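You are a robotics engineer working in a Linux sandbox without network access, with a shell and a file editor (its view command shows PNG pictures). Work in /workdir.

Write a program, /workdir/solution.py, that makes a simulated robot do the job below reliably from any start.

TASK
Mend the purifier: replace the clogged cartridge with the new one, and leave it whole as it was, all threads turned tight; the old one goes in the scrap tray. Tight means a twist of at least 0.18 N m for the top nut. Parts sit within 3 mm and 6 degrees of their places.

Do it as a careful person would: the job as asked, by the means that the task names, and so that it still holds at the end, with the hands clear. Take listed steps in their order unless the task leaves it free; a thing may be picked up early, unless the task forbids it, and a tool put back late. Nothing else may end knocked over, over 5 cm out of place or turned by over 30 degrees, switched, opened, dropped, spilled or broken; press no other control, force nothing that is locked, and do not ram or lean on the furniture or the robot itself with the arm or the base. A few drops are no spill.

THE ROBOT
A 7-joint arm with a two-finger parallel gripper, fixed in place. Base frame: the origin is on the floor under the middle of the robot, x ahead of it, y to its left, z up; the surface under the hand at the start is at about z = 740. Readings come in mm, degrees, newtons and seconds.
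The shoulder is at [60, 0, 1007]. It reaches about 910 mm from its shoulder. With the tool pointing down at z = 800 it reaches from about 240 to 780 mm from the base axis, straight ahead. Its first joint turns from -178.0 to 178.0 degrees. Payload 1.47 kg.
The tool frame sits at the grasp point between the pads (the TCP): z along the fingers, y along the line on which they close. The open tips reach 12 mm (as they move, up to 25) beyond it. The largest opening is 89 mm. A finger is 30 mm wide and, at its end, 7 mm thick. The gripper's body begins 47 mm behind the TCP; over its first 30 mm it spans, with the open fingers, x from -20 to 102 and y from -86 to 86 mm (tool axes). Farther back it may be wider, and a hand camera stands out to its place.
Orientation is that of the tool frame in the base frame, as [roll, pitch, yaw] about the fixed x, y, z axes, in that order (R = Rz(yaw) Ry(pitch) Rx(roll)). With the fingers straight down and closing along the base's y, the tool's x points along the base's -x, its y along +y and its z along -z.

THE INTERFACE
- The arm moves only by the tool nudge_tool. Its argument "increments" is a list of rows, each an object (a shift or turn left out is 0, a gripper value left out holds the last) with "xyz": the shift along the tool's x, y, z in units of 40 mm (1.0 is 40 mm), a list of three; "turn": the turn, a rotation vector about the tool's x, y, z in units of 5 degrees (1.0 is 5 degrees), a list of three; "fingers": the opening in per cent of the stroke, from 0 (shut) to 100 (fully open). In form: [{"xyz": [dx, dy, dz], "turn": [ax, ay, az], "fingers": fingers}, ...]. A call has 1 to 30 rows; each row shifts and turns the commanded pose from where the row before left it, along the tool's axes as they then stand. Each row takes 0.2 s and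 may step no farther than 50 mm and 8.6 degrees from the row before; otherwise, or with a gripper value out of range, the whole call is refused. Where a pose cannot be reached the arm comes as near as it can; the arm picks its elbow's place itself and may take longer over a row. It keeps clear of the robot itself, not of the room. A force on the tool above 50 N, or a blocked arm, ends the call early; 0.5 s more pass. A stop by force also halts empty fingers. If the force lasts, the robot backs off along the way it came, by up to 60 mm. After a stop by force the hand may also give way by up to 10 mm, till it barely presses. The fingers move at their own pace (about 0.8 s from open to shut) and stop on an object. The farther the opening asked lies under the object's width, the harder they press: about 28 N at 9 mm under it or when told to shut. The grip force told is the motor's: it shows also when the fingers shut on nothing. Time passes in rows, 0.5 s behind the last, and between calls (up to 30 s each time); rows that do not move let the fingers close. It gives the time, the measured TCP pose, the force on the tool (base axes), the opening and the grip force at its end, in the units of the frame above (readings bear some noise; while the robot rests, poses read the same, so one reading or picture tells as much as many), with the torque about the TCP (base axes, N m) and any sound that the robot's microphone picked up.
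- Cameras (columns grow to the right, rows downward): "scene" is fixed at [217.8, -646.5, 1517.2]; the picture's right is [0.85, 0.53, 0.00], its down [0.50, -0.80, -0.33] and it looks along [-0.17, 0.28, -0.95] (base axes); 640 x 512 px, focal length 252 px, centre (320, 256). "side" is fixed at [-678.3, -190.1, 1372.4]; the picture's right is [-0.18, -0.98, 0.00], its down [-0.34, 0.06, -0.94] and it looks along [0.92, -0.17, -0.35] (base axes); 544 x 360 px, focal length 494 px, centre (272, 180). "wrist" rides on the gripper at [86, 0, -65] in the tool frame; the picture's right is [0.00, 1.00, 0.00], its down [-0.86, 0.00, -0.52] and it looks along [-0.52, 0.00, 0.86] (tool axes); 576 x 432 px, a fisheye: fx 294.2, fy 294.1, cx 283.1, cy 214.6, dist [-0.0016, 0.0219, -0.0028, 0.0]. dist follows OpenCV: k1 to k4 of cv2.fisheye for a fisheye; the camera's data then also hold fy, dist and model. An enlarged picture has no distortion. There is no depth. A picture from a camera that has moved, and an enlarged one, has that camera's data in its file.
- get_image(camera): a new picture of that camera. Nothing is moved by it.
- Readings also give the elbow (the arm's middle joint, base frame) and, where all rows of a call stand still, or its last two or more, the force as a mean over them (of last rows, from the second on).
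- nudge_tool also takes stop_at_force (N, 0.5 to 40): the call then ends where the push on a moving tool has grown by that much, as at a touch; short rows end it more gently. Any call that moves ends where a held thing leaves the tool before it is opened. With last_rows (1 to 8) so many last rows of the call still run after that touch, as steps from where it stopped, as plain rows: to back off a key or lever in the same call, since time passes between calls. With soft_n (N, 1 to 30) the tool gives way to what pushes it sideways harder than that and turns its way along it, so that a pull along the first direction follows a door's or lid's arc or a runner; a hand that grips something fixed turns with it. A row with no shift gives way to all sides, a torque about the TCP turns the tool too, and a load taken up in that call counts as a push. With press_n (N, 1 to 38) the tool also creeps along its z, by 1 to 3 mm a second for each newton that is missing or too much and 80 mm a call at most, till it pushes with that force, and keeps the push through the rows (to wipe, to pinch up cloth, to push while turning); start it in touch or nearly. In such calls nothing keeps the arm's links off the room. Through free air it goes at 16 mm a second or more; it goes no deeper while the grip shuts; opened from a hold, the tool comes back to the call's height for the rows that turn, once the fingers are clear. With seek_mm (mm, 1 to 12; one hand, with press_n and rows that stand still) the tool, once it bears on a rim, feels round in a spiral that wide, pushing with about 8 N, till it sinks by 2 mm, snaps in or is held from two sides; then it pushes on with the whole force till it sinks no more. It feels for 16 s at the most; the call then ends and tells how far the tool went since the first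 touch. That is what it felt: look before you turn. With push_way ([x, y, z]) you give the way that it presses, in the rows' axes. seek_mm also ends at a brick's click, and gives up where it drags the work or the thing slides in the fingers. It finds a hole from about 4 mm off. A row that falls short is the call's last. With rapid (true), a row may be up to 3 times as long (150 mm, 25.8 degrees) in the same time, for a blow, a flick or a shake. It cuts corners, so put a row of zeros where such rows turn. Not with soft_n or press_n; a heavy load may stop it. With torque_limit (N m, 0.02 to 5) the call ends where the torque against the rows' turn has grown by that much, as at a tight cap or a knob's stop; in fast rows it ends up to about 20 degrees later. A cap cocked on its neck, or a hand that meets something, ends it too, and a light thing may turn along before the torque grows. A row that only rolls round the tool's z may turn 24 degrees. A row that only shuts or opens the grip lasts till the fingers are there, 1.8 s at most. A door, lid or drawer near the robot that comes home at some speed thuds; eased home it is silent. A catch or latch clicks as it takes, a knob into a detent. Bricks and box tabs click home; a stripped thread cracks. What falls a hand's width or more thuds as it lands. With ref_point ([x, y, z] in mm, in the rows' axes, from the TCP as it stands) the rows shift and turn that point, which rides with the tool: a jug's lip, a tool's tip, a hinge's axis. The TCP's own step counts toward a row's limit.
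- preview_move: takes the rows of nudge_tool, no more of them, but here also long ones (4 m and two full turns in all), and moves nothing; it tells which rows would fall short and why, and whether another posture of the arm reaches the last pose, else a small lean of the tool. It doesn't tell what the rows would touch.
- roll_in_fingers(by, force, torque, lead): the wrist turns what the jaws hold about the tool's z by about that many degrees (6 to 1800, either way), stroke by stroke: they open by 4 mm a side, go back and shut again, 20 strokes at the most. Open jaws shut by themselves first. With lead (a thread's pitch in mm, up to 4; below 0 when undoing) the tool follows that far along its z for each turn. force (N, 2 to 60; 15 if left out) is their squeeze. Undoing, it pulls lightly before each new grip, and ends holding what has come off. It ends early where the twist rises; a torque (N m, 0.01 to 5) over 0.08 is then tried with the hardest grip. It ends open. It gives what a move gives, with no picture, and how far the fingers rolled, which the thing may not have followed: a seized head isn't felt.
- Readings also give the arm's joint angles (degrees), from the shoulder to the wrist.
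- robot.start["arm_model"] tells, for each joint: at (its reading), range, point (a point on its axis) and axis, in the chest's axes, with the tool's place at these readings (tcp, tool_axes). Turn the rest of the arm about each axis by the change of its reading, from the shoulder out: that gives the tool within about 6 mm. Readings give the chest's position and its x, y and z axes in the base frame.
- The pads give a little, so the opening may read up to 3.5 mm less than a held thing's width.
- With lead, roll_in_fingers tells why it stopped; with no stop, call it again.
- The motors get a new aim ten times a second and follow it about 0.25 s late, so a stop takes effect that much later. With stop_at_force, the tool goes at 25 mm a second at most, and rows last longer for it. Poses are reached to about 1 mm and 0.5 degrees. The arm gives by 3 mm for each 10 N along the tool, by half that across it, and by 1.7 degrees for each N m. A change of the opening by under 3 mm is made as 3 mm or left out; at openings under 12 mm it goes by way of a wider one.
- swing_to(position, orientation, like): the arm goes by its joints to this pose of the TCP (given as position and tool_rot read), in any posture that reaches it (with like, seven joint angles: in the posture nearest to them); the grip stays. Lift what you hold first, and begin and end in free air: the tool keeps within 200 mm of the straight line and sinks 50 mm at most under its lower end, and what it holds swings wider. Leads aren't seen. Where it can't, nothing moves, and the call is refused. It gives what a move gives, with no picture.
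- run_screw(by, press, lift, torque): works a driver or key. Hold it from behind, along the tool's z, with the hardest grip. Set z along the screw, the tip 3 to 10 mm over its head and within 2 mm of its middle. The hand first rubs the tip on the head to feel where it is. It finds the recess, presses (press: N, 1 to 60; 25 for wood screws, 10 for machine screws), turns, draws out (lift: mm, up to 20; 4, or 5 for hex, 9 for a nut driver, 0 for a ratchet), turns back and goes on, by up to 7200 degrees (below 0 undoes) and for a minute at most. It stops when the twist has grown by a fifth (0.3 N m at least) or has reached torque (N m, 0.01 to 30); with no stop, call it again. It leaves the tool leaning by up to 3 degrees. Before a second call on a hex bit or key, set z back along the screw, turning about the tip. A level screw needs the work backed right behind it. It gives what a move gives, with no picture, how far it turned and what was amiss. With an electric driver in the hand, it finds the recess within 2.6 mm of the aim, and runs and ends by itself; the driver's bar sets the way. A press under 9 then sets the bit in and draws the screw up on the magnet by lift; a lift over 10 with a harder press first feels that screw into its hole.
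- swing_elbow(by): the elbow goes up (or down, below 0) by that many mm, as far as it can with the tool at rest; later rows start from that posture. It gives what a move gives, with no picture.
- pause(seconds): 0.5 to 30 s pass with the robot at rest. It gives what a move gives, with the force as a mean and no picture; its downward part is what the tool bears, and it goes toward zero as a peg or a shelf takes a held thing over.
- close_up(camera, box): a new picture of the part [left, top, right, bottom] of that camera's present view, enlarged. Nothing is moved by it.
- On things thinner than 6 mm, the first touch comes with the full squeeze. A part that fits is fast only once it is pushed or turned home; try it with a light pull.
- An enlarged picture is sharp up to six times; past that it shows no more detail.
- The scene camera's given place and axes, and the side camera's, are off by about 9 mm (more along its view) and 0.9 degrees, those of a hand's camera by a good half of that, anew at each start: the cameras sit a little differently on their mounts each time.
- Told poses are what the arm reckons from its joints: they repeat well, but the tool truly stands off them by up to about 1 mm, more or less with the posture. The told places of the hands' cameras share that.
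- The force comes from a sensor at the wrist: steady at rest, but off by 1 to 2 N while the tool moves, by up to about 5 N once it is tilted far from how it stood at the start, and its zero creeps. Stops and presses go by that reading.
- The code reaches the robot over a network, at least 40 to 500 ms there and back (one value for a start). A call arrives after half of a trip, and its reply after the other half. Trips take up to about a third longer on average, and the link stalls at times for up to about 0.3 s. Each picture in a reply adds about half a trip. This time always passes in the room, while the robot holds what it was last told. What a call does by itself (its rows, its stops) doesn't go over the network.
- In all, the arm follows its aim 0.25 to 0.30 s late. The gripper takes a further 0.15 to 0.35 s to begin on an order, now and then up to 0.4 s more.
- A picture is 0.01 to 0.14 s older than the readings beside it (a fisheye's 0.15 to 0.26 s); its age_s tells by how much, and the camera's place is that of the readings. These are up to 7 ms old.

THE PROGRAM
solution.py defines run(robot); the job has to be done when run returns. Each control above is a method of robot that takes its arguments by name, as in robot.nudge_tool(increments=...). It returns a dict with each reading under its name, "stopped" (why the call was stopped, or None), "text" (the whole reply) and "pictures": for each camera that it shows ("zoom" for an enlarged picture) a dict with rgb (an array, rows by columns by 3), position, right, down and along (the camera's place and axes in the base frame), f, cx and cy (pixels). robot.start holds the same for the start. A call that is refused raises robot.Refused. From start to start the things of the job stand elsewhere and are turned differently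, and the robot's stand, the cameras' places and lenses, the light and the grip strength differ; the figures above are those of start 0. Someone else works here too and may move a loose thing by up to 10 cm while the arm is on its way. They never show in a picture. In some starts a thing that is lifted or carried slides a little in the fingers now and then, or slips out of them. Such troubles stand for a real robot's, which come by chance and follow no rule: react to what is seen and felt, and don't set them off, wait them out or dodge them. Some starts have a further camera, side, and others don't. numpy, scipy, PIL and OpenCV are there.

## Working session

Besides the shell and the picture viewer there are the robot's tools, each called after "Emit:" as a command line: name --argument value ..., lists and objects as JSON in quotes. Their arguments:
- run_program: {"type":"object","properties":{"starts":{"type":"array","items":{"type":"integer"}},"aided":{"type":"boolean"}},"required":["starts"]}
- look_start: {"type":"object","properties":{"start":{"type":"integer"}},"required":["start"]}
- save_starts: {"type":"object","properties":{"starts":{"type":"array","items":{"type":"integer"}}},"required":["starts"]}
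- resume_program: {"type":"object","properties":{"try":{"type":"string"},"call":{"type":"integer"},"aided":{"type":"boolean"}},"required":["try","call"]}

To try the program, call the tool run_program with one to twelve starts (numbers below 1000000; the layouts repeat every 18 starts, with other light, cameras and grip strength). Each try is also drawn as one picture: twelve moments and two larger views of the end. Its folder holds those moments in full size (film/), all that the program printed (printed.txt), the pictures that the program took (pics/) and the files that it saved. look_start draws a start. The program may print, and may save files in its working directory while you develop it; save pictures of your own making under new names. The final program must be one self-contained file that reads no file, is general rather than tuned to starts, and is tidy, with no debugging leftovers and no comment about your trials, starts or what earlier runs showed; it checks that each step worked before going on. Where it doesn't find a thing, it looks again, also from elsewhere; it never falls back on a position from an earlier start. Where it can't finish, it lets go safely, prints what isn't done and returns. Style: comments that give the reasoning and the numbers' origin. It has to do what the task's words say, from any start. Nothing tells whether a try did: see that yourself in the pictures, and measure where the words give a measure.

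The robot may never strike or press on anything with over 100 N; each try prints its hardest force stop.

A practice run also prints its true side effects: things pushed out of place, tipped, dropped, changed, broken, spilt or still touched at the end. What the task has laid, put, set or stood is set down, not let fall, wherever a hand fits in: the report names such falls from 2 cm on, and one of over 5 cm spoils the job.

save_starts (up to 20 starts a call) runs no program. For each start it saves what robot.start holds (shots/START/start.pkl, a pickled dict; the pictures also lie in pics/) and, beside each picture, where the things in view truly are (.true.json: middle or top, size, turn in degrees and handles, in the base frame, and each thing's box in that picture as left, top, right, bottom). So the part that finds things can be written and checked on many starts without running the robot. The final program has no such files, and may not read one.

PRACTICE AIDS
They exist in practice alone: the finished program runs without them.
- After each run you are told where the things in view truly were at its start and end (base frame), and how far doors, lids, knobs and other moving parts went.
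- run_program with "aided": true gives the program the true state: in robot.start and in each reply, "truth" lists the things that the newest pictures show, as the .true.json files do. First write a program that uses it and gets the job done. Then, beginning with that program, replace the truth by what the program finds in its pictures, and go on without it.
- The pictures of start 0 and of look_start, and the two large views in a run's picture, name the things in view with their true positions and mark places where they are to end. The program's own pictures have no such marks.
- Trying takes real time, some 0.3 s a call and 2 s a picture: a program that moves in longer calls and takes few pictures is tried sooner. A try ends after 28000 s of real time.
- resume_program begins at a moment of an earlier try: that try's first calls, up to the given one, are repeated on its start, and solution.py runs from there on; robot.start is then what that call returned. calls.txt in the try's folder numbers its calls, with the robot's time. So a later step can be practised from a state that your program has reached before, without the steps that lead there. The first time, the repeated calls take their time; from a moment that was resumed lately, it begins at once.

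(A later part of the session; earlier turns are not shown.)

View /tmp/m_scene0.png

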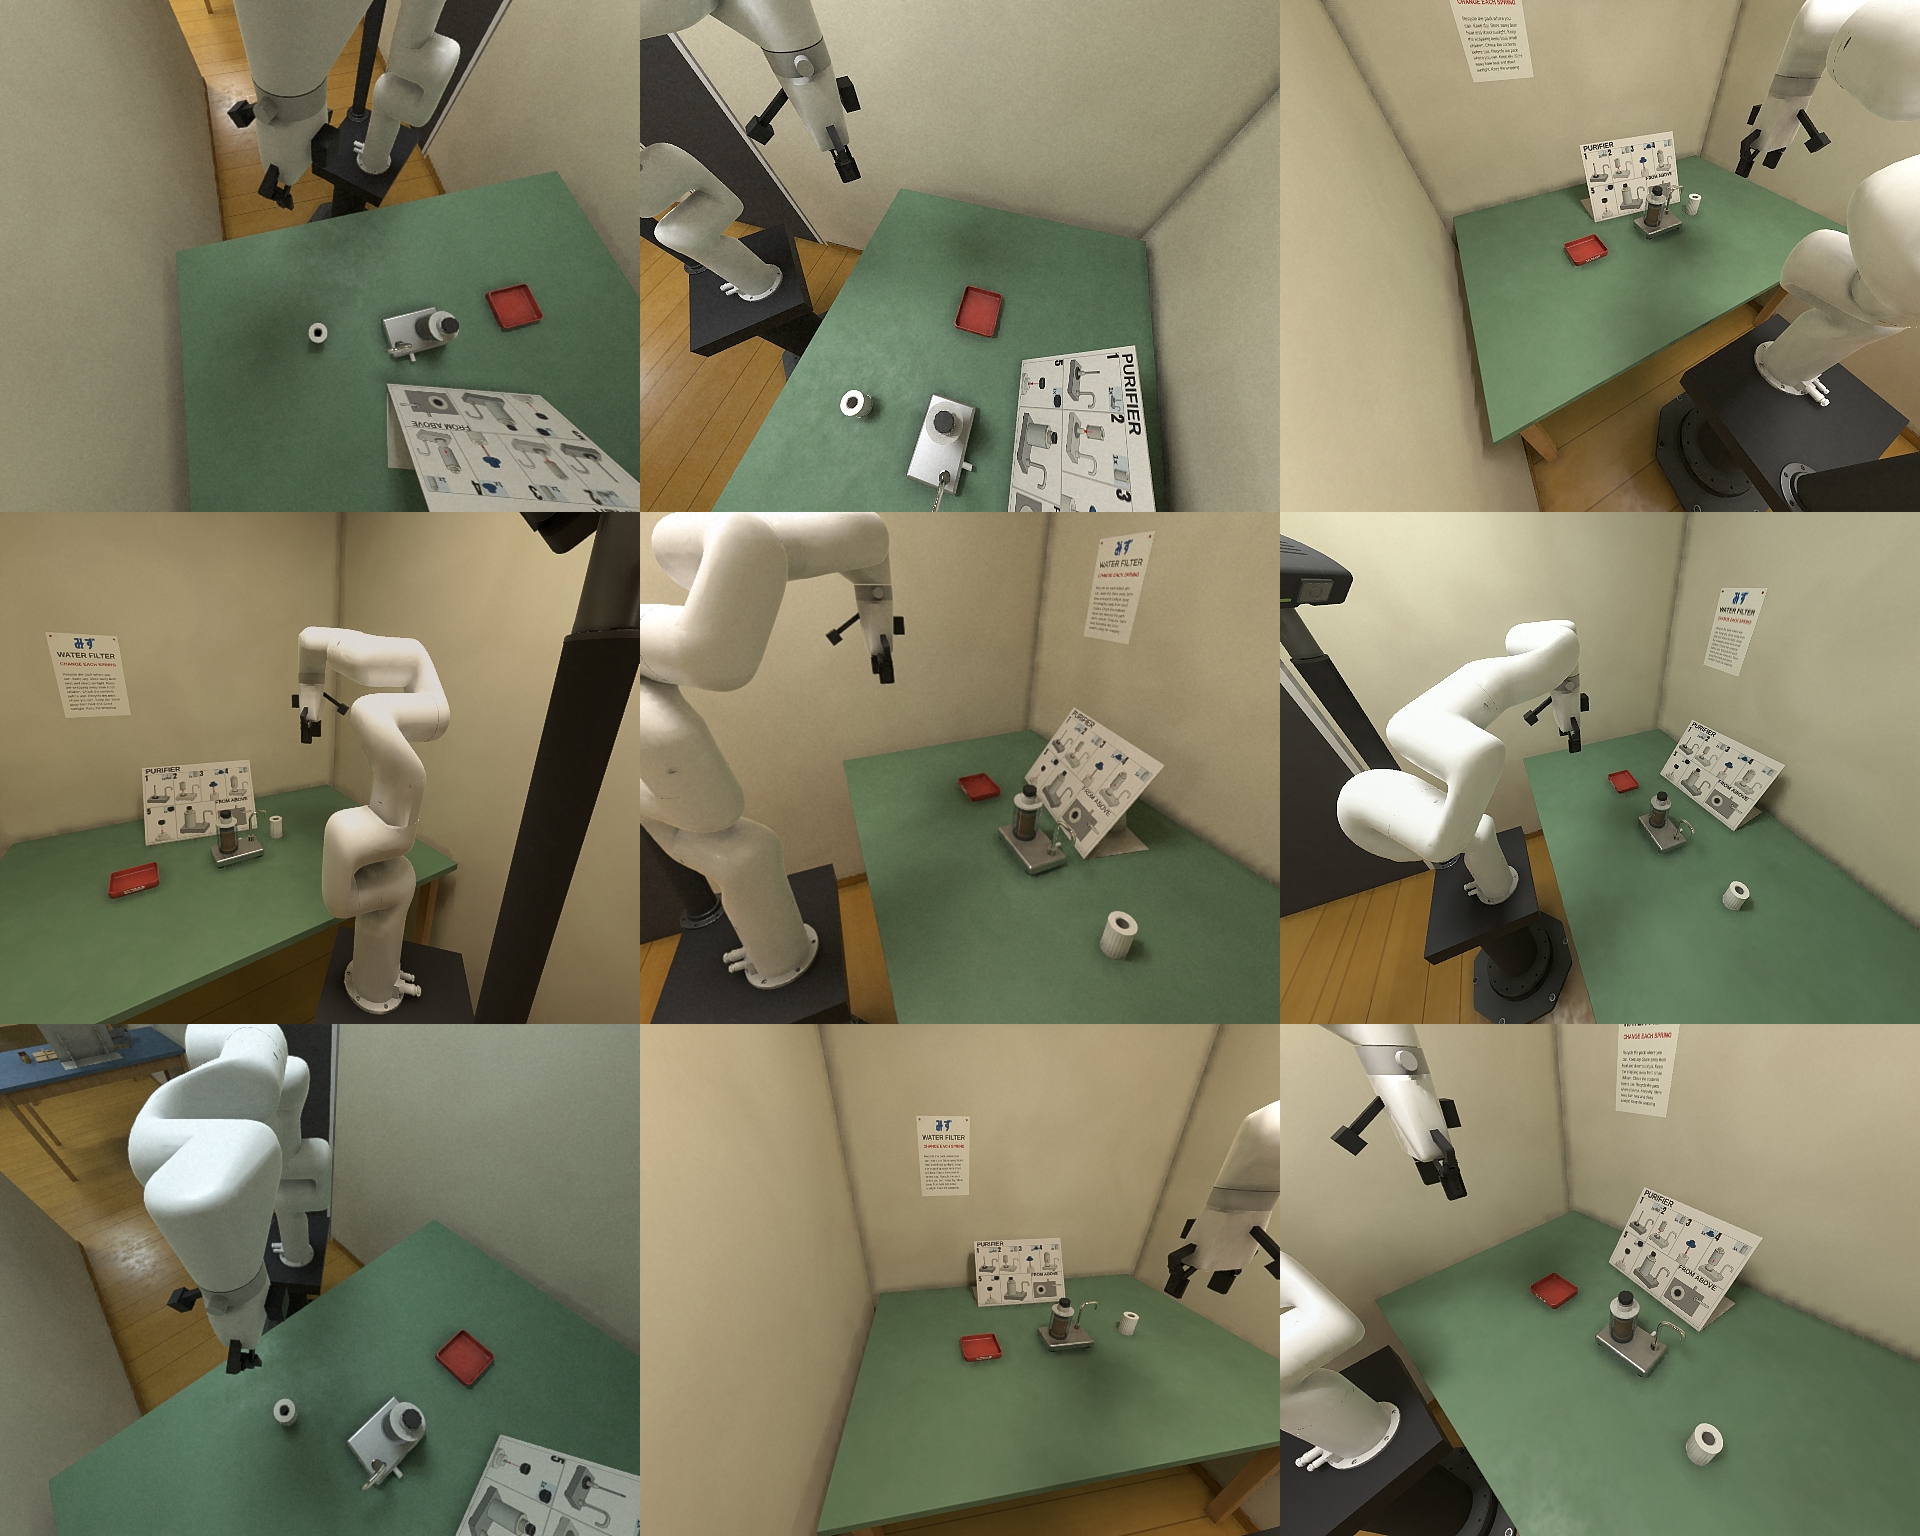

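View /tmp/m_scene1.png

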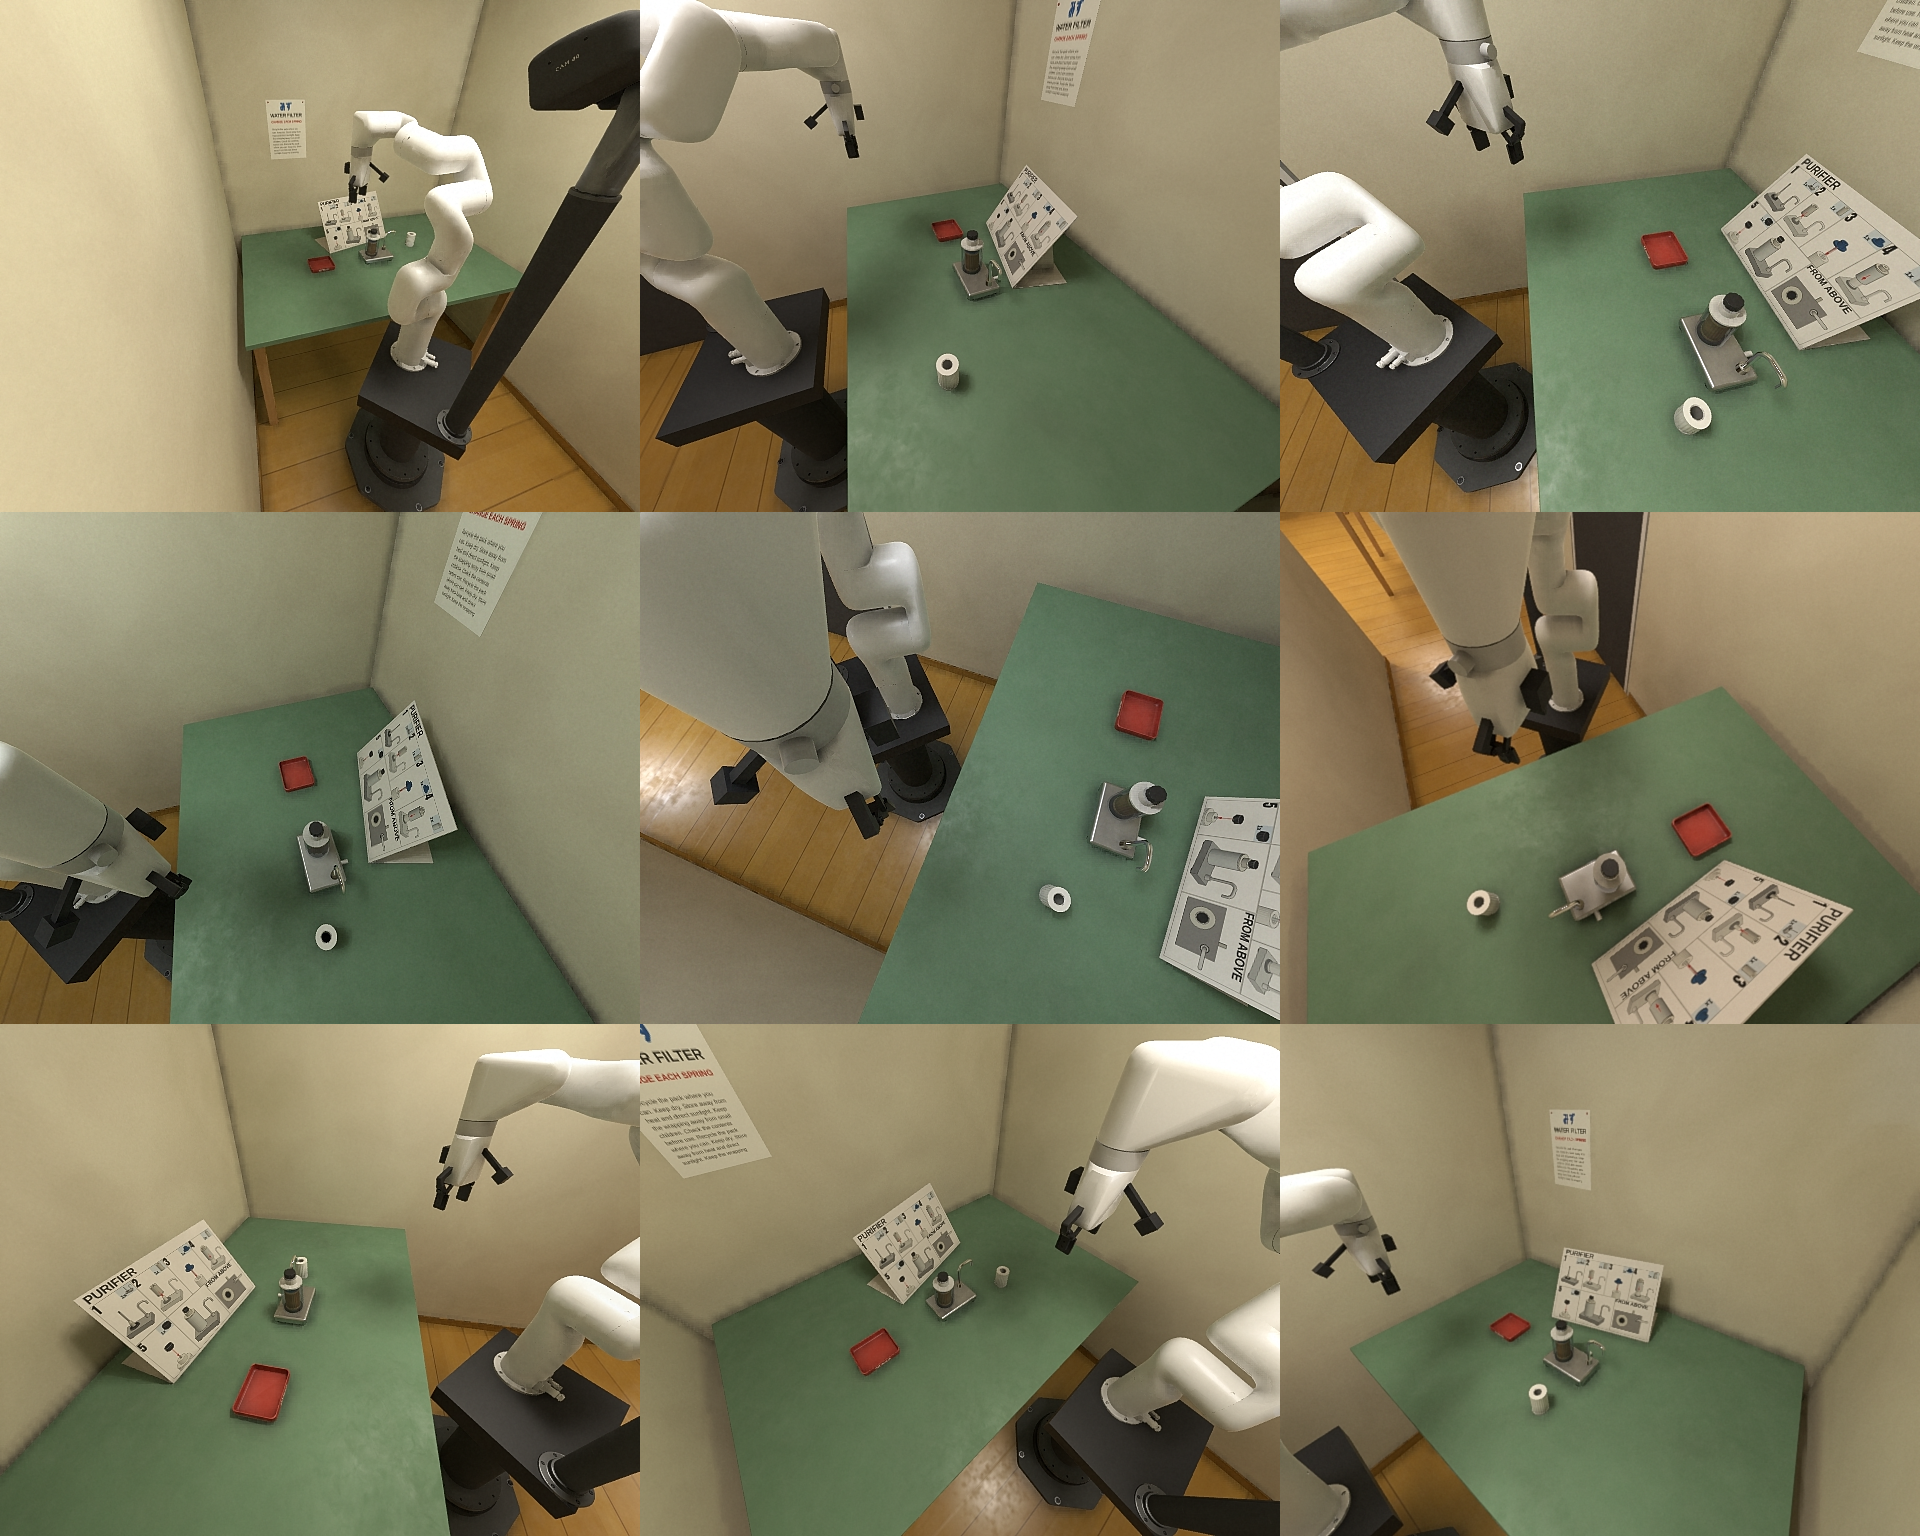

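```bash
mkdir -p /workdir/dev; cd /workdir; cat > dev/lib.py <<'E'
import math, pickle
import numpy as np
import cv2
from scipy.spatial.transform import Rotation as Rot

def rot_of(r): return Rot.from_euler('xyz', r['tool_rot'], degrees=True).as_matrix()
def down(az, tilt=0.0):
    """tool down, camera looking toward azimuth az (deg); tilt>0 leans fingers toward az"""
    return (Rot.from_euler('z', az, degrees=True) * Rot.from_euler('y', 180 - tilt, degrees=True)).as_matrix()
def truth(r, name):
    for t in r.get('truth', []):
        if t['name'] == name: return t

class Arm:
    def __init__(s, robot):
        s.robot = robot; s.last = robot.start; s.n = 0
    @property
    def p(s): return np.array(s.last['position'], float)
    @property
    def R(s): return rot_of(s.last)
    def take(s, r, tag=''):
        s.last = r
        print(f"[{tag}] t={r['time_s']} p={r['position']} rot={r['tool_rot']} F={r['ft_force']} M={r['moment']} w={r['width']} g={r['finger_force']} J={r['joint angles']} stop={r['stopped']}")
        known=('time_s','position','tool_rot','ft_force','moment','width','finger_force','joint angles','elbow','chest')
        ex=[l for l in r['text'].split('\n') if not l.startswith(known)]
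        if ex: print('     ', ' | '.join(ex)[:600])
        return r
    def rows(s, p, R, step=40., turn=8., fingers=None):
        p0, R0 = s.p, s.R
        if R is None: R = R0
        d = np.array(p, float) - p0
        rv = Rot.from_matrix(R0.T @ R).as_rotvec(degrees=True)
        n = max(1, math.ceil(np.linalg.norm(d) / step), math.ceil(np.linalg.norm(rv) / turn))
        out = []; Rc = R0
        for i in range(n):
            row = {'xyz': list(Rc.T @ d / n / 40), 'turn': list(rv / n / 5)}
            if fingers is not None: row['fingers'] = fingers
            out.append(row); Rc = Rc @ Rot.from_rotvec(rv / n, degrees=True).as_matrix()
        return out
    def go(s, p, R=None, step=40., fingers=None, tag='go', **kw):
        rows = s.rows(p, R, step, fingers=fingers)
        for i in range(0, len(rows), 30):
            r = s.take(s.robot.nudge_tool(increments=rows[i:i+30], **kw), tag)
            if r['stopped']: break
        return r
    def grip(s, pct, tag='grip'):
        return s.take(s.robot.nudge_tool(increments=[{'fingers': pct}]), tag)
E
cat > dev/e1.py <<'E'
def run(robot):
    a = Arm(robot)
    print(robot.start.keys())
    h = truth(robot.start, 'filter housing'); c = np.array(h['centre']); az = h['yaw'] + 90
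    f = np.array([math.cos(math.radians(az)), math.sin(math.radians(az)), 0])
    r = a.go(c - 120*f + [0,0,230], down(az, 25))
    print(r.keys(), r['pictures'].keys())
    print(r['text'])
    r = robot.get_image(camera='wrist'); print(r['text'], r.keys())
    r = robot.close_up(camera='wrist', box=[150, 130, 430, 340])
    print({k:v for k,v in r['pictures']['zoom'].items() if k!='rgb'}, r['pictures']['zoom']['rgb'].shape)
    r = a.go(c - 130*f + [0,0,60], down(az, 25))
    r = robot.get_image(camera='wrist')
    r = robot.close_up(camera='wrist', box=[190, 110, 390, 300])
E
cat dev/lib.py dev/e1.py > solution.py
```

```text
(no output)
```

Emit:
run_program --starts '[0]' --aided true

```text
start 0: the program ran to its end; ended at 5 s after 6 calls; force stops 0; side effects: none; picture: runs/002_start0/film.png
truly, at the start (base frame, mm): new cartridge middle [208.0, -639.0, 778.0], turned 14.0 degrees; pressure plate middle [465.0, -465.0, 866.0], turned -135.0 degrees; filter housing middle [465.0, -465.0, 836.0], turned -135.0 degrees; top nut middle [465.0, -465.0, 910.0], turned -135.0 degrees; clogged cartridge middle [465.0, -465.0, 818.0], turned -135.0 degrees; scrap tray top [670.0, -260.0, 744.0], turned -135.0 degrees
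truly, at the end (base frame, mm): new cartridge middle [208.0, -639.0, 778.0], turned 14.0 degrees; pressure plate middle [465.0, -465.0, 866.0], turned -135.0 degrees; filter housing middle [465.0, -465.0, 836.0], turned -135.0 degrees; top nut middle [465.0, -465.0, 910.0], turned -135.0 degrees; clogged cartridge middle [465.0, -465.0, 818.0], turned -135.0 degrees; scrap tray top [670.0, -260.0, 744.0], turned -135.0 degrees; purifier base middle [437.0, -508.0, 825.0], turned -135.0 degrees; scrap tray middle [670.0, -260.0, 752.0], turned -135.0 degrees; leaflet middle [672.0, -640.0, 873.0], turned -152.0 degrees
dict_keys(['stopped', 'text', 'time_s', 'position', 'tool_rot', 'ft_force', 'moment', 'width', 'finger_force', 'joint angles', 'elbow', 'chest position', 'chest axes', 'truth', 'pictures', 'arm_model'])
[go] t=2.4 p=[380.3, -380.5, 1066.4] rot=[179.8, 24.8, 134.9] F=[-0.3, -0.2, 0.0] M=[0.03, -0.05, 0.01] w=88.7 g=0.1 J=[-78.6, -16.2, 25.2, 124.4, 14.2, 46.4, 164.6] stop=None
      joints allow a turn about the tool's z of: [10.0, -360.0]
dict_keys(['stopped', 'text', 'time_s', 'position', 'tool_rot', 'ft_force', 'moment', 'width', 'finger_force', 'joint angles', 'elbow', "joints allow a turn about the tool's z of", 'chest position', 'chest axes', 'truth', 'pictures']) dict_keys([])
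time_s: 2.4
position: [380.3, -380.5, 1066.4]
tool_rot: [179.8, 24.8, 134.9]
ft_force: [-0.3, -0.2, 0.0]
moment: [0.03, -0.05, 0.01]
width: 88.7
finger_force: 0.1
joint angles: [-78.6, -16.2, 25.2, 124.4, 14.2, 46.4, 164.6]
elbow: [75.0, 40.1, 1302.1]
joints allow a turn about the tool's z of: [10.0, -360.0]
chest position: [0.1, 0.0, 1006.9]
chest axes: [[1.0, 0.0, 0.0], [0.0, 1.0, 0.0], [0.0, 0.0, 1.0]]
taken dict_keys(['stopped', 'text', 'taken', 'truth', 'pictures'])
{'position': array([ 305.9, -305.1, 1088.1]), 'right': array([0.705 , 0.7092, 0.004 ]), 'down': array([ 0.394 , -0.3964,  0.8293]), 'along': array([ 0.5896, -0.5831, -0.5589]), 'f': 522.2, 'cx': 271.1, 'cy': 242.2, 'age_s': 0.211} (576, 576, 3)
[go] t=4.7 p=[373.5, -372.8, 895.3] rot=[-179.6, 25.0, 135.4] F=[-0.1, 0.0, 0.1] M=[0.0, -0.02, 0.0] w=88.7 g=0.1 J=[-76.9, -3.4, 27.6, 143.4, 11.9, 15.0, 164.9] stop=None
      joints allow a turn about the tool's z of: [10.0, -340.0]
```

```bash
cd /workdir; ls -R runs/002_start0; cat runs/002_start0/calls.txt; cat runs/002_start0/pics/*zoom.json
```

```text
runs/002_start0:
calls.txt
film
film.png
pics
printed.txt
solution.py

runs/002_start0/film:
00_0s.png
01_0s.png
02_0s.png
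03_0s.png
04_0s.png
05_0s.png
06_5s.png
07_5s.png
08_5s.png
09_5s.png
10_5s.png
11_5s.png

runs/002_start0/pics:
000_scene.json
000_scene.png
000_side.json
000_side.png
000_wrist.json
000_wrist.png
002_wrist.json
002_wrist.png
003_zoom.json
003_zoom.png
005_wrist.json
005_wrist.png
006_zoom.json
006_zoom.png
1 2.4 s nudge_tool
2 2.6 s get_image
3 2.8 s close_up
4 4.7 s nudge_tool
5 4.8 s get_image
6 5.0 s close_up
{"position": [305.9, -305.1, 1088.1], "right": [0.705, 0.7092, 0.004], "down": [0.394, -0.3964, 0.8293], "along": [0.5896, -0.5831, -0.5589], "f": 522.2, "cx": 271.1, "cy": 242.2, "age_s": 0.211}{"position": [298.7, -297.6, 917.0], "right": [0.7041, 0.7101, -0.0055], "down": [0.3983, -0.3885, 0.8309], "along": [0.5879, -0.5872, -0.5564], "f": 778.6, "cx": 266.3, "cy": 317.4, "age_s": 0.224}
```

View /workdir/runs/002_start0/pics/003_zoom.png

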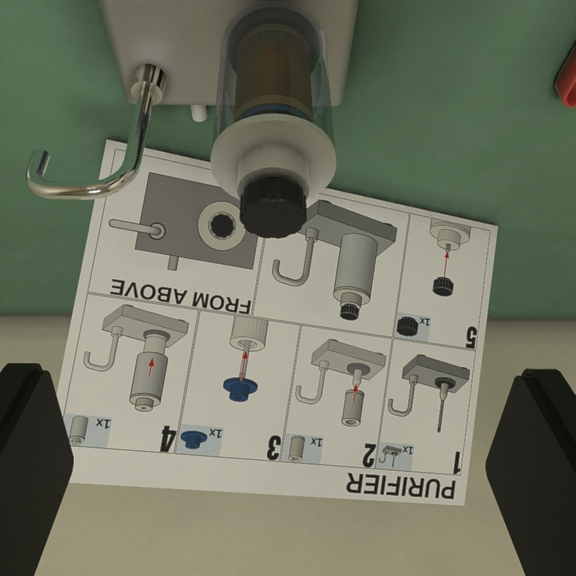

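View /workdir/runs/002_start0/pics/005_wrist.png

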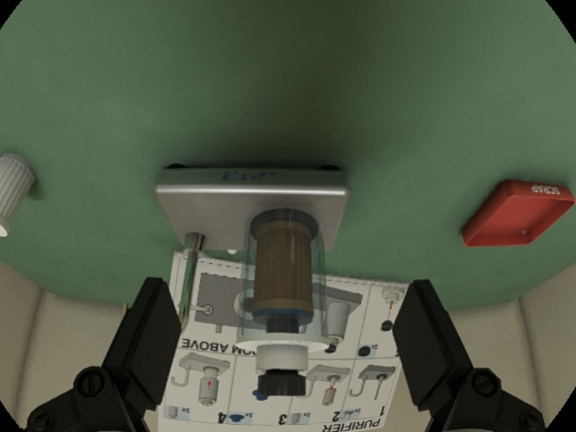

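View /workdir/runs/002_start0/pics/006_zoom.png

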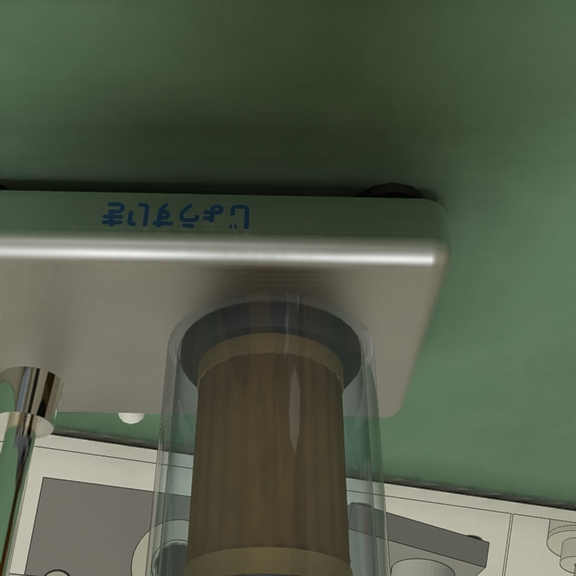

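View /workdir/runs/002_start0/film.png

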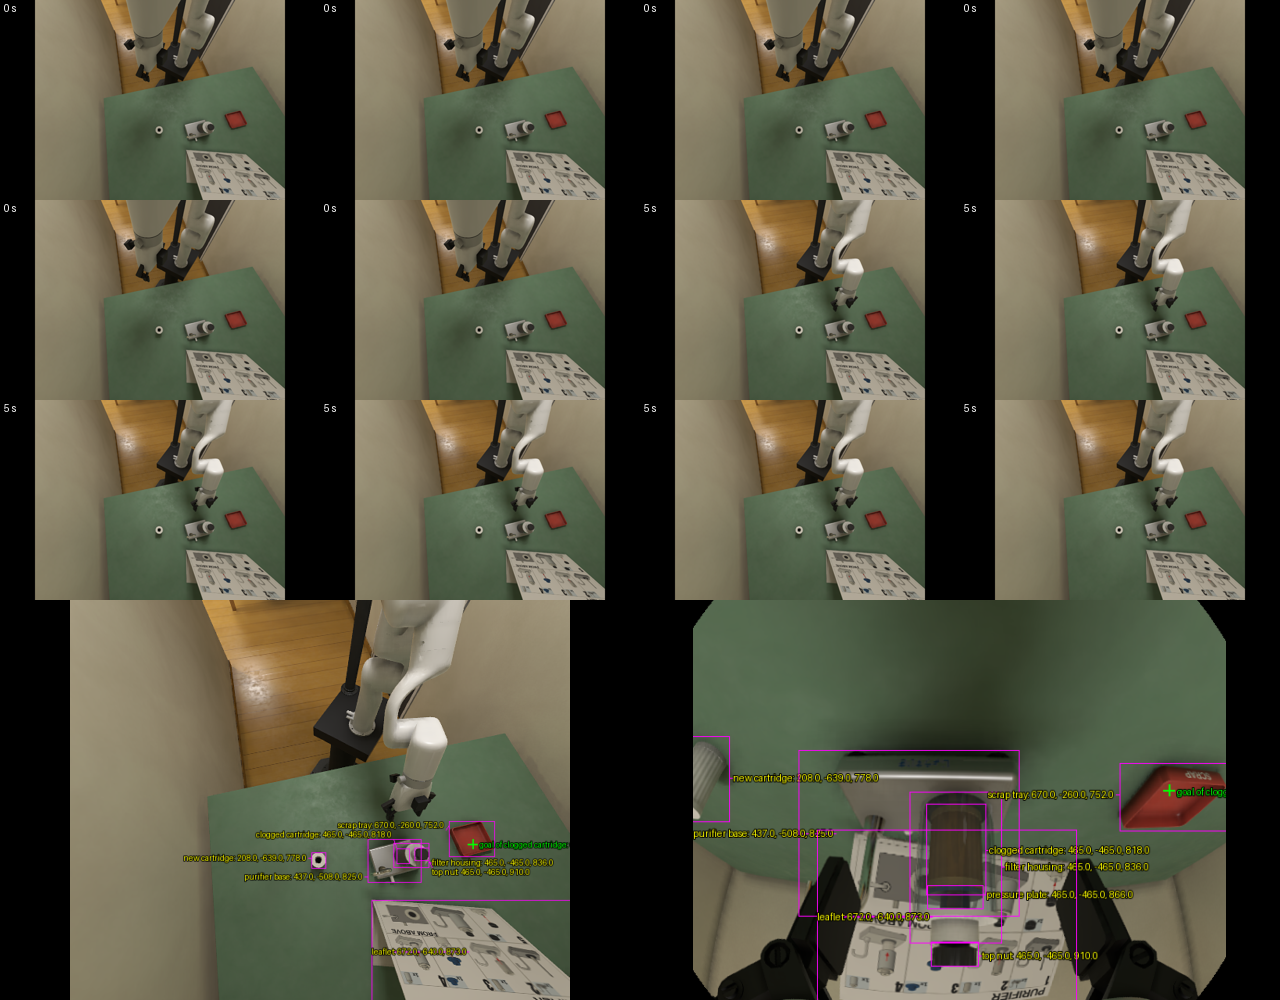

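```bash
cd /workdir; cat > dev/e2.py <<'E'
def run(robot):
    a = Arm(robot)
    h = truth(robot.start, 'filter housing'); c = np.array(h['centre']); az = h['yaw'] + 90
    f = np.array([math.cos(math.radians(az)), math.sin(math.radians(az)), 0])
    r = a.go(c - 120*f + [0,0,230], down(az, 25))
    r = robot.close_up(camera='wrist', box=[290, 250, 380, 320])
    r = robot.close_up(camera='wrist', box=[190, 240, 290, 315])
    r = robot.close_up(camera='wrist', box=[240, 150, 330, 250])
    R = down(az-80)
    r = a.go([c[0], c[1], 1000], R)
    r = robot.get_image(camera='wrist')
    r = a.go([c[0], c[1], 928], R, step=20, fingers=60)
    r = a.go([c[0], c[1], 928], R, step=20, fingers=60)
    r = robot.get_image(camera='wrist')
    r = a.take(robot.roll_in_fingers(by=-360, lead=-1.0, force=20), 'roll')
    r = robot.get_image(camera='wrist'); print(truth(r,'top nut'))
    r = a.take(robot.roll_in_fingers(by=-1800, lead=-1.0, force=20), 'roll')
    r = robot.get_image(camera='wrist'); print(truth(r,'top nut'))
E
cat dev/lib.py dev/e2.py > solution.py
```

```text
(no output)
```

Emit:
run_program --starts '[0]' --aided true

```text
start 0: the program ran to its end; ended at 13 s after 13 calls; force stops 0; side effects: none; picture: runs/003_start0/film.png
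truly, at the start (base frame, mm): new cartridge middle [208.0, -639.0, 778.0], turned 14.0 degrees; pressure plate middle [465.0, -465.0, 866.0], turned -135.0 degrees; filter housing middle [465.0, -465.0, 836.0], turned -135.0 degrees; top nut middle [465.0, -465.0, 910.0], turned -135.0 degrees; clogged cartridge middle [465.0, -465.0, 818.0], turned -135.0 degrees; scrap tray top [670.0, -260.0, 744.0], turned -135.0 degrees
truly, at the end (base frame, mm): new cartridge middle [208.0, -639.0, 778.0], turned 14.0 degrees; pressure plate middle [465.0, -465.0, 866.0], turned -135.0 degrees; filter housing middle [465.0, -465.0, 836.0], turned -135.0 degrees; top nut middle [465.0, -465.0, 910.0], turned -135.0 degrees; clogged cartridge middle [465.0, -465.0, 818.0], turned -135.0 degrees; scrap tray top [670.0, -260.0, 744.0], turned -135.0 degrees; purifier base middle [437.0, -508.0, 825.0], turned -135.0 degrees; leaflet middle [672.0, -640.0, 873.0], turned -152.0 degrees; scrap tray middle [670.0, -260.0, 752.0], turned -135.0 degrees
[go] t=2.4 p=[380.7, -380.6, 1066.2] rot=[179.9, 24.7, 134.8] F=[-0.3, -0.2, -0.3] M=[0.02, -0.06, 0.02] w=88.7 g=0.1 J=[-79.4, -16.2, 25.9, 124.3, 14.2, 46.5, 164.8] stop=None
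      joints allow a turn about the tool's z of: [10.0, -360.0]
[go] t=5.0 p=[423.8, -425.1, 1029.8] rot=[175.5, 12.2, 92.2] F=[-0.2, 0.4, 0.8] M=[-0.01, -0.03, -0.01] w=88.7 g=0.1 J=[-175.3, -87.3, 54.6, 96.6, 88.7, 113.1, 175.3] stop=None
      out of reach, approached as far as the arm can: row 6 (row 6: joint 1, 7 at its end (1 is at the shoulder); short by 3.0 mm and 2.0 degrees) | joints allow a turn about the tool's z of: [0.0, -350.0]
[go] t=6.6 p=[423.7, -424.9, 1029.9] rot=[175.2, 11.9, 92.3] F=[-0.2, -0.1, 0.2] M=[0.03, -0.03, 0.0] w=52.9 g=0.0 J=[-175.2, -87.0, 54.8, 96.6, 88.6, 113.1, 175.2] stop=None
      out of reach, approached as far as the arm can: row 1 (row 1: joint 1, 7 at its end (1 is at the shoulder); short by 19.0 mm and 6.0 degrees) | joints allow a turn about the tool's z of: [0.0, -350.0]
[go] t=7.4 p=[422.7, -425.3, 1028.8] rot=[175.2, 11.9, 92.3] F=[-0.1, 0.0, 0.3] M=[0.01, -0.01, 0.0] w=52.9 g=0.0 J=[-175.2, -87.0, 55.0, 96.8, 88.6, 113.0, 175.1] stop=None
      out of reach, approached as far as the arm can: row 1 (row 1: joint 1, 7 at its end (1 is at the shoulder); short by 19.0 mm and 7.0 degrees) | joints allow a turn about the tool's z of: [0.0, -350.0]
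[roll] t=10.4 p=[422.6, -425.3, 1028.9] rot=[175.2, 11.9, 92.3] F=[-0.1, 0.1, 0.4] M=[0.0, -0.01, 0.0] w=0.0 g=21.2 J=[-175.2, -87.0, 54.9, 96.8, 88.6, 113.0, 175.1] stop=the jaws are shut, and hold nothing
      mean force: [-0.19, 0.18, 0.15] | fingers rolled: 0.0 | strokes: 0 | stopped: the jaws are shut, and hold nothing
{'name': 'top nut', 'centre': [465.0, -465.0, 910.0], 'size': [36.0, 36.0, 20.0], 'yaw': -135.0, 'tilt': 0, 'foot_top_z': [900.0, 920.0]}
[roll] t=12.7 p=[422.6, -425.3, 1028.9] rot=[175.2, 11.9, 92.3] F=[-0.1, 0.2, 0.1] M=[-0.02, -0.01, 0.0] w=0.0 g=21.5 J=[-175.2, -87.0, 54.9, 96.8, 88.6, 113.0, 175.1] stop=the jaws are shut, and hold nothing
      mean force: [-0.17, 0.22, 0.13] | fingers rolled: 0.0 | strokes: 0 | stopped: the jaws are shut, and hold nothing
{'name': 'top nut', 'centre': [465.0, -465.0, 910.0], 'size': [36.0, 36.0, 20.0], 'yaw': -135.0, 'tilt': 0, 'foot_top_z': [900.0, 920.0]}
```

```bash
cd /workdir; python3 -c "
from PIL import Image
ims=[Image.open(f'runs/003_start0/pics/00{i}_zoom.png').rotate(180) for i in (2,3,4)]
M=Image.new('RGB',(sum(i.width for i in ims),max(i.height for i in ims)));x=0
for i in ims: M.paste(i,(x,0)); x+=i.width
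M.save('/tmp/a.png')"
```

```text
(no output)
```

View /tmp/a.png

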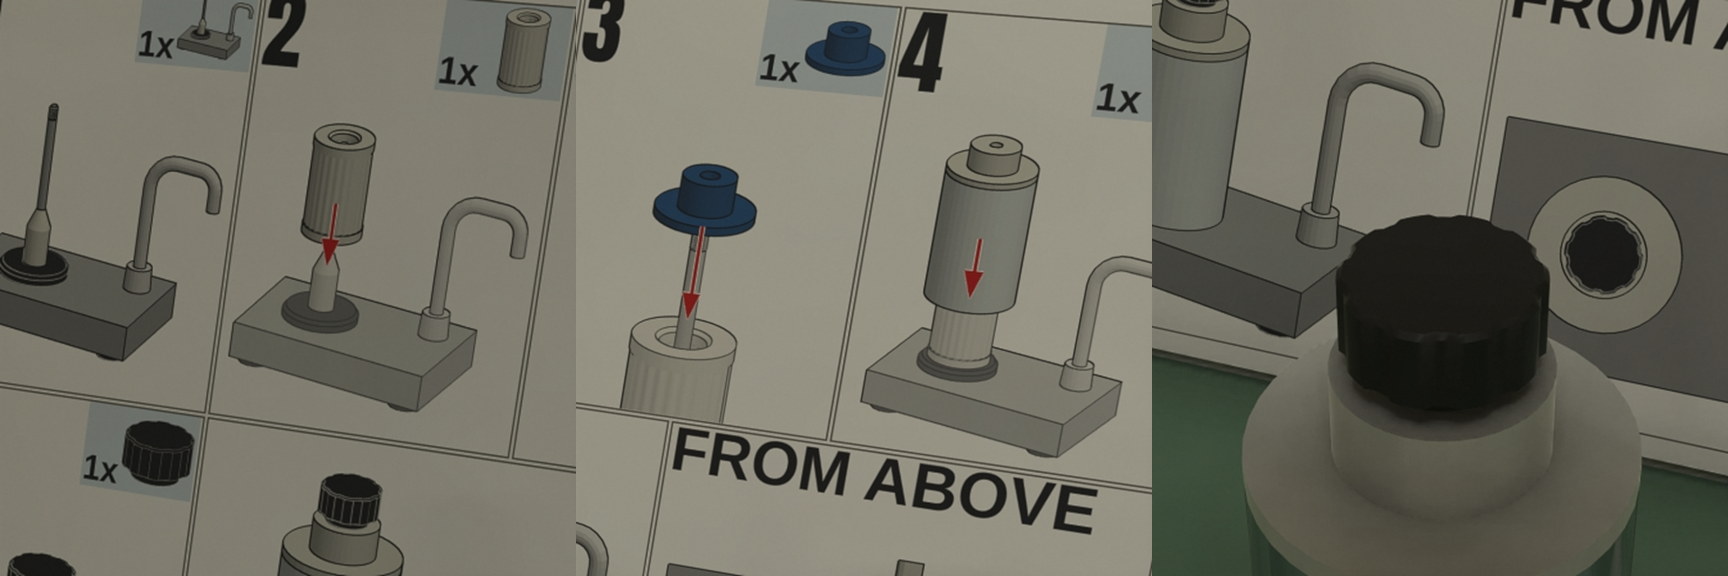

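```bash
cd /workdir; cat > dev/kin.py <<'E'
class Kin:
    def __init__(s, start):
        m = start['arm_model']
        s.q0 = np.array(m['at'], float); s.lim = np.array(m['range'], float)
        s.pt = np.array(m['point'], float); s.ax = np.array(m['axis'], float)
        s.ax /= np.linalg.norm(s.ax, axis=1)[:, None]
        s.tcp = np.array(m['tcp'], float); s.Rt = np.array(m['tool_axes'], float).T
        s.o = np.array(start['chest position'], float)
    def fk(s, q):
        R = np.eye(3); t = s.o.copy(); P = []; A = []
        for i in range(7):
            P.append(R @ s.pt[i] + t); A.append(R @ s.ax[i])
            Q = cv2.Rodrigues(A[i] * math.radians(q[i] - s.q0[i]))[0]
            R = Q @ R; t = Q @ (t - P[i]) + P[i]
        return R @ s.tcp + t, R @ s.Rt, np.array(P), np.array(A)
    def ik(s, p, R, seed, pull=0.0):
        q = np.array(seed, float)
        for it in range(80):
            p1, R1, P, A = s.fk(q)
            e = np.r_[p - p1, 300 * cv2.Rodrigues(R @ R1.T)[0].ravel()]
            if np.linalg.norm(e) < 0.05: break
            J = np.r_[np.cross(A, p1 - P).T, 300 * A.T]
            J[:, 2] *= 0.3
            dq = J.T @ np.linalg.solve(J @ J.T + 100 * np.eye(6), e)
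            dq[2] *= 0.3
            dq = np.degrees(dq); dq *= min(1, 15 / np.abs(dq).max())
            q = np.clip(q + dq, s.lim[:, 0], s.lim[:, 1])
        return q, np.linalg.norm(e)
E
cat dev/lib.py dev/kin.py > /tmp/k.py; cat >> /tmp/k.py <<'E'
np.set_printoptions(precision=0,suppress=True,linewidth=200)
s=pickle.load(open('shots/0/start.pkl','rb')); K=Kin(s)
print(K.fk([-78.6, -16.2, 25.2, 124.4, 14.2, 46.4, 164.6])[0], K.fk([-76.9, -3.4, 27.6, 143.4, 11.9, 15.0, 164.9])[0])
for z,tilt in [(930,0),(945,0),(1000,30),(1050,30),(1050,40),(800,30),(800,40),(800,50),(800,60),(770,0),(1150,31),(1200,31)]:
    out=[]
    for r in range(200,900,5):
        q,e=K.ik(np.array([60+r,0,z]),down(0,tilt)@np.diag([-1,-1,1]),[0,10,0,70,0,60,0])
        if e<0.5: out.append((r,q))
    print(z,tilt,out[0],out[-1])
for r in (400,500,600,650,700,750,800):
  for z in (800,1020):
    print(r,z,K.ik(np.array([60+r,0,z]),down(0,40)@np.diag([-1,-1,1]),[0,10,0,70,0,60,0]))
for i in range(18):
    s=pickle.load(open(f'shots/{i}/start.pkl','rb'))
    print(i,[(k,v['position'],v['f'],v['rgb'].shape) for k,v in s['pictures'].items()])
E
python3 /tmp/k.py
python3 -c "
from PIL import Image
w,h=544,360
M=Image.new('RGB',(w*3,h*2))
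for j,k in enumerate([4,8,10,11,12,2]):
    M.paste(Image.open(f'shots/{k}/pics/000_side.png').resize((w,h)),(j%3*w,j//3*h))
M.save(f'/tmp/a.png')
"
```

```text
[ 381. -380. 1066.] [ 373. -373.  895.]
930 0 (200, array([  0., -60.,  -0., 166.,  -0.,  73.,  -0.])) (700, array([ 0., 59.,  0., 32., -0., 88.,  0.]))
945 0 (200, array([  0., -60.,  -0., 164.,  -0.,  76.,  -0.])) (695, array([ 0., 57.,  0., 34., -0., 89.,  0.]))
1000 30 (200, array([   0., -100.,    0.,  174.,   -0.,   76.,    0.])) (815, array([ 0., 62.,  0., 29., -0., 60.,  0.]))
1050 30 (200, array([  0., -92.,   0., 165.,  -0.,  77.,  -0.])) (800, array([ 0., 59.,  0., 26., -0., 66.,  0.]))
1050 40 (200, array([   0., -106.,    0.,  171.,   -0.,   75.,   -0.])) (840, array([ 0., 63.,  0., 23., -0., 54.,  0.]))
800 30 (320, array([  0.,  -9.,  -0., 181.,   0., -22.,  -0.])) (835, array([ 0., 77.,  0., 33., -0., 40.,  0.]))
800 40 (335, array([  0.,   8.,  -0., 181.,   0., -48.,   0.])) (860, array([ 0., 80.,  0., 33., -0., 27.,  0.]))
800 50 (320, array([  0.,  30.,  -0., 181.,   0., -81.,   0.])) (875, array([ 0., 83., -0., 34., -0., 13.,  0.]))
800 60 (360, array([  0.,  44.,  -0., 171.,   0., -95.,   0.])) (880, array([ 0., 87., -0., 34., -0., -1.,  0.]))
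770 0 (210, array([  0., -26.,   0., 181.,   0.,  26.,  -0.])) (725, array([ 0., 79.,  0., 23., -0., 78.,  0.]))
1150 31 (200, array([  0., -79.,  -0., 145.,  -0.,  82.,  -0.])) (760, array([ 0., 51.,  0., 23., -0., 75.,  0.]))
1200 31 (200, array([  0., -72.,  -0., 135.,  -0.,  86.,  -0.])) (725, array([ 0., 40.,  0., 34., -0., 76.,  0.]))
400 800 (array([  0.,  11.,  -0., 169.,  -0., -41.,   0.]), np.float64(0.00847700604435676))
400 1020 (array([  0., -41.,   0., 161.,  -0.,  20.,  -0.]), np.float64(0.043108060669246266))
500 800 (array([  0.,  20.,  -0., 150.,   0., -30.,  -0.]), np.float64(0.005111510472378979))
500 1020 (array([  0., -18.,  -0., 144.,  -0.,  13.,   0.]), np.float64(0.00014807656361283712))
600 800 (array([  0.,  30.,  -0., 130.,  -0., -20.,  -0.]), np.float64(0.0018825861610783144))
600 1020 (array([  0.,   1.,  -0., 124.,  -0.,  14.,   0.]), np.float64(0.0003156901452157371))
650 800 (array([  0.,  36.,  -0., 118.,  -0., -14.,  -0.]), np.float64(0.0002491475515155641))
650 1020 (array([  0.,  10.,  -0., 113.,  -0.,  16.,   0.]), np.float64(0.013272422436738294))
700 800 (array([  0.,  42.,  -0., 106.,  -0.,  -8.,   0.]), np.float64(0.021381361560665155))
700 1020 (array([  0.,  20.,  -0., 101.,  -0.,  20.,   0.]), np.float64(0.0011103222875250096))
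750 800 (array([ 0., 49., -0., 91., -0., -1.,  0.]), np.float64(0.00444564355762458))
750 1020 (array([ 0., 30., -0., 86., -0., 25.,  0.]), np.float64(0.0008255503600983993))
800 800 (array([ 0., 59., -0., 74., -0.,  8.,  0.]), np.float64(0.018305116119190282))
800 1020 (array([ 0., 41., -0., 66., -0., 32.,  0.]), np.float64(0.0023513333540211923))
0 [('scene', array([ 218., -646., 1517.]), 251.9, (512, 640, 3)), ('wrist', array([ -22., -458., 1233.]), 294.2, (432, 576, 3)), ('side', array([-678., -190., 1372.]), 494.5, (360, 544, 3))]
1 [('scene', array([ 403., -644., 1518.]), 278.5, (512, 640, 3)), ('wrist', array([ 337., -174., 1246.]), 294.2, (432, 576, 3)), ('side', array([-495., -580., 1182.]), 494.5, (360, 544, 3))]
2 [('scene', array([  58.,  496., 1360.]), 247.6, (512, 640, 3)), ('wrist', array([ 294.,  -97., 1162.]), 294.2, (432, 576, 3)), ('side', array([ 190., -664., 1261.]), 440.5, (360, 544, 3))]
3 [('scene', array([  53.,  488., 1365.]), 301.0, (512, 640, 3)), ('wrist', array([ 221., -345., 1263.]), 294.2, (432, 576, 3)), ('side', array([-184., -220., 1154.]), 480.9, (360, 544, 3))]
4 [('scene', array([ 224., -490., 1363.]), 329.7, (512, 640, 3)), ('wrist', array([ 270.,  296., 1253.]), 294.2, (432, 576, 3)), ('side', array([ -32., -427., 1275.]), 475.4, (360, 544, 3))]
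5 [('scene', array([ 224., -491., 1522.]), 241.5, (512, 640, 3)), ('wrist', array([ 276.,   78., 1237.]), 294.2, (432, 576, 3)), ('side', array([ 180., -140., 2101.]), 494.5, (360, 544, 3))]
6 [('scene', array([ 219., -643., 1519.]), 269.4, (512, 640, 3)), ('wrist', array([  18., -469., 1171.]), 294.2, (432, 576, 3)), ('side', array([ 219.,  290., 1974.]), 494.5, (360, 544, 3))]
7 [('scene', array([  61.,  498., 1363.]), 245.7, (512, 640, 3)), ('wrist', array([ 304.,    5., 1200.]), 294.2, (432, 576, 3)), ('side', array([ 176.,  670., 1297.]), 385.7, (360, 544, 3))]
8 [('scene', array([ 227., -494., 1361.]), 256.9, (512, 640, 3)), ('wrist', array([ 304.,   11., 1241.]), 294.2, (432, 576, 3)), ('side', array([-119., -703., 1200.]), 431.5, (360, 544, 3))]
9 [('scene', array([  55.,  640., 1522.]), 251.4, (512, 640, 3)), ('wrist', array([ 306., -245., 1258.]), 294.2, (432, 576, 3)), ('side', array([ 210.,  301., 1202.]), 431.3, (360, 544, 3))]
10 [('scene', array([ 403., -491., 1361.]), 246.5, (512, 640, 3)), ('wrist', array([ 277.,  392., 1187.]), 294.2, (432, 576, 3)), ('side', array([-175., -340., 1252.]), 445.5, (360, 544, 3))]
11 [('scene', array([  57., -496., 1360.]), 263.2, (512, 640, 3)), ('wrist', array([ 296.,  -48., 1162.]), 294.2, (432, 576, 3)), ('side', array([-398., -545., 1203.]), 444.8, (360, 544, 3))]
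12 [('scene', array([ 226., -646., 1519.]), 250.0, (512, 640, 3)), ('wrist', array([  97., -355., 1160.]), 294.2, (432, 576, 3)), ('side', array([-342., -461., 1209.]), 423.2, (360, 544, 3))]
13 [('scene', array([  52., -496., 1517.]), 289.3, (512, 640, 3)), ('wrist', array([-105., -363., 1249.]), 294.2, (432, 576, 3)), ('side', array([-484., -391., 1178.]), 494.5, (360, 544, 3))]
14 [('scene', array([ 398., -644., 1518.]), 279.9, (512, 640, 3)), ('wrist', array([ 125., -430., 1234.]), 294.2, (432, 576, 3)), ('side', array([ 429.,   41., 1662.]), 435.4, (360, 544, 3))]
15 [('scene', array([  58.,  644., 1361.]), 248.3, (512, 640, 3)), ('wrist', array([ 306.,   12., 1186.]), 294.2, (432, 576, 3)), ('side', array([ 559., -436., 1292.]), 494.5, (360, 544, 3))]
16 [('scene', array([ 226.,  495., 1519.]), 240.4, (512, 640, 3)), ('wrist', array([ 279.,   59., 1258.]), 294.2, (432, 576, 3)), ('side', array([-402.,  802., 1259.]), 494.5, (360, 544, 3))]
17 [('scene', array([ 229., -644., 1522.]), 273.9, (512, 640, 3)), ('wrist', array([ 315.,  181., 1174.]), 294.2, (432, 576, 3)), ('side', array([-127.,  394., 1200.]), 494.5, (360, 544, 3))]
```

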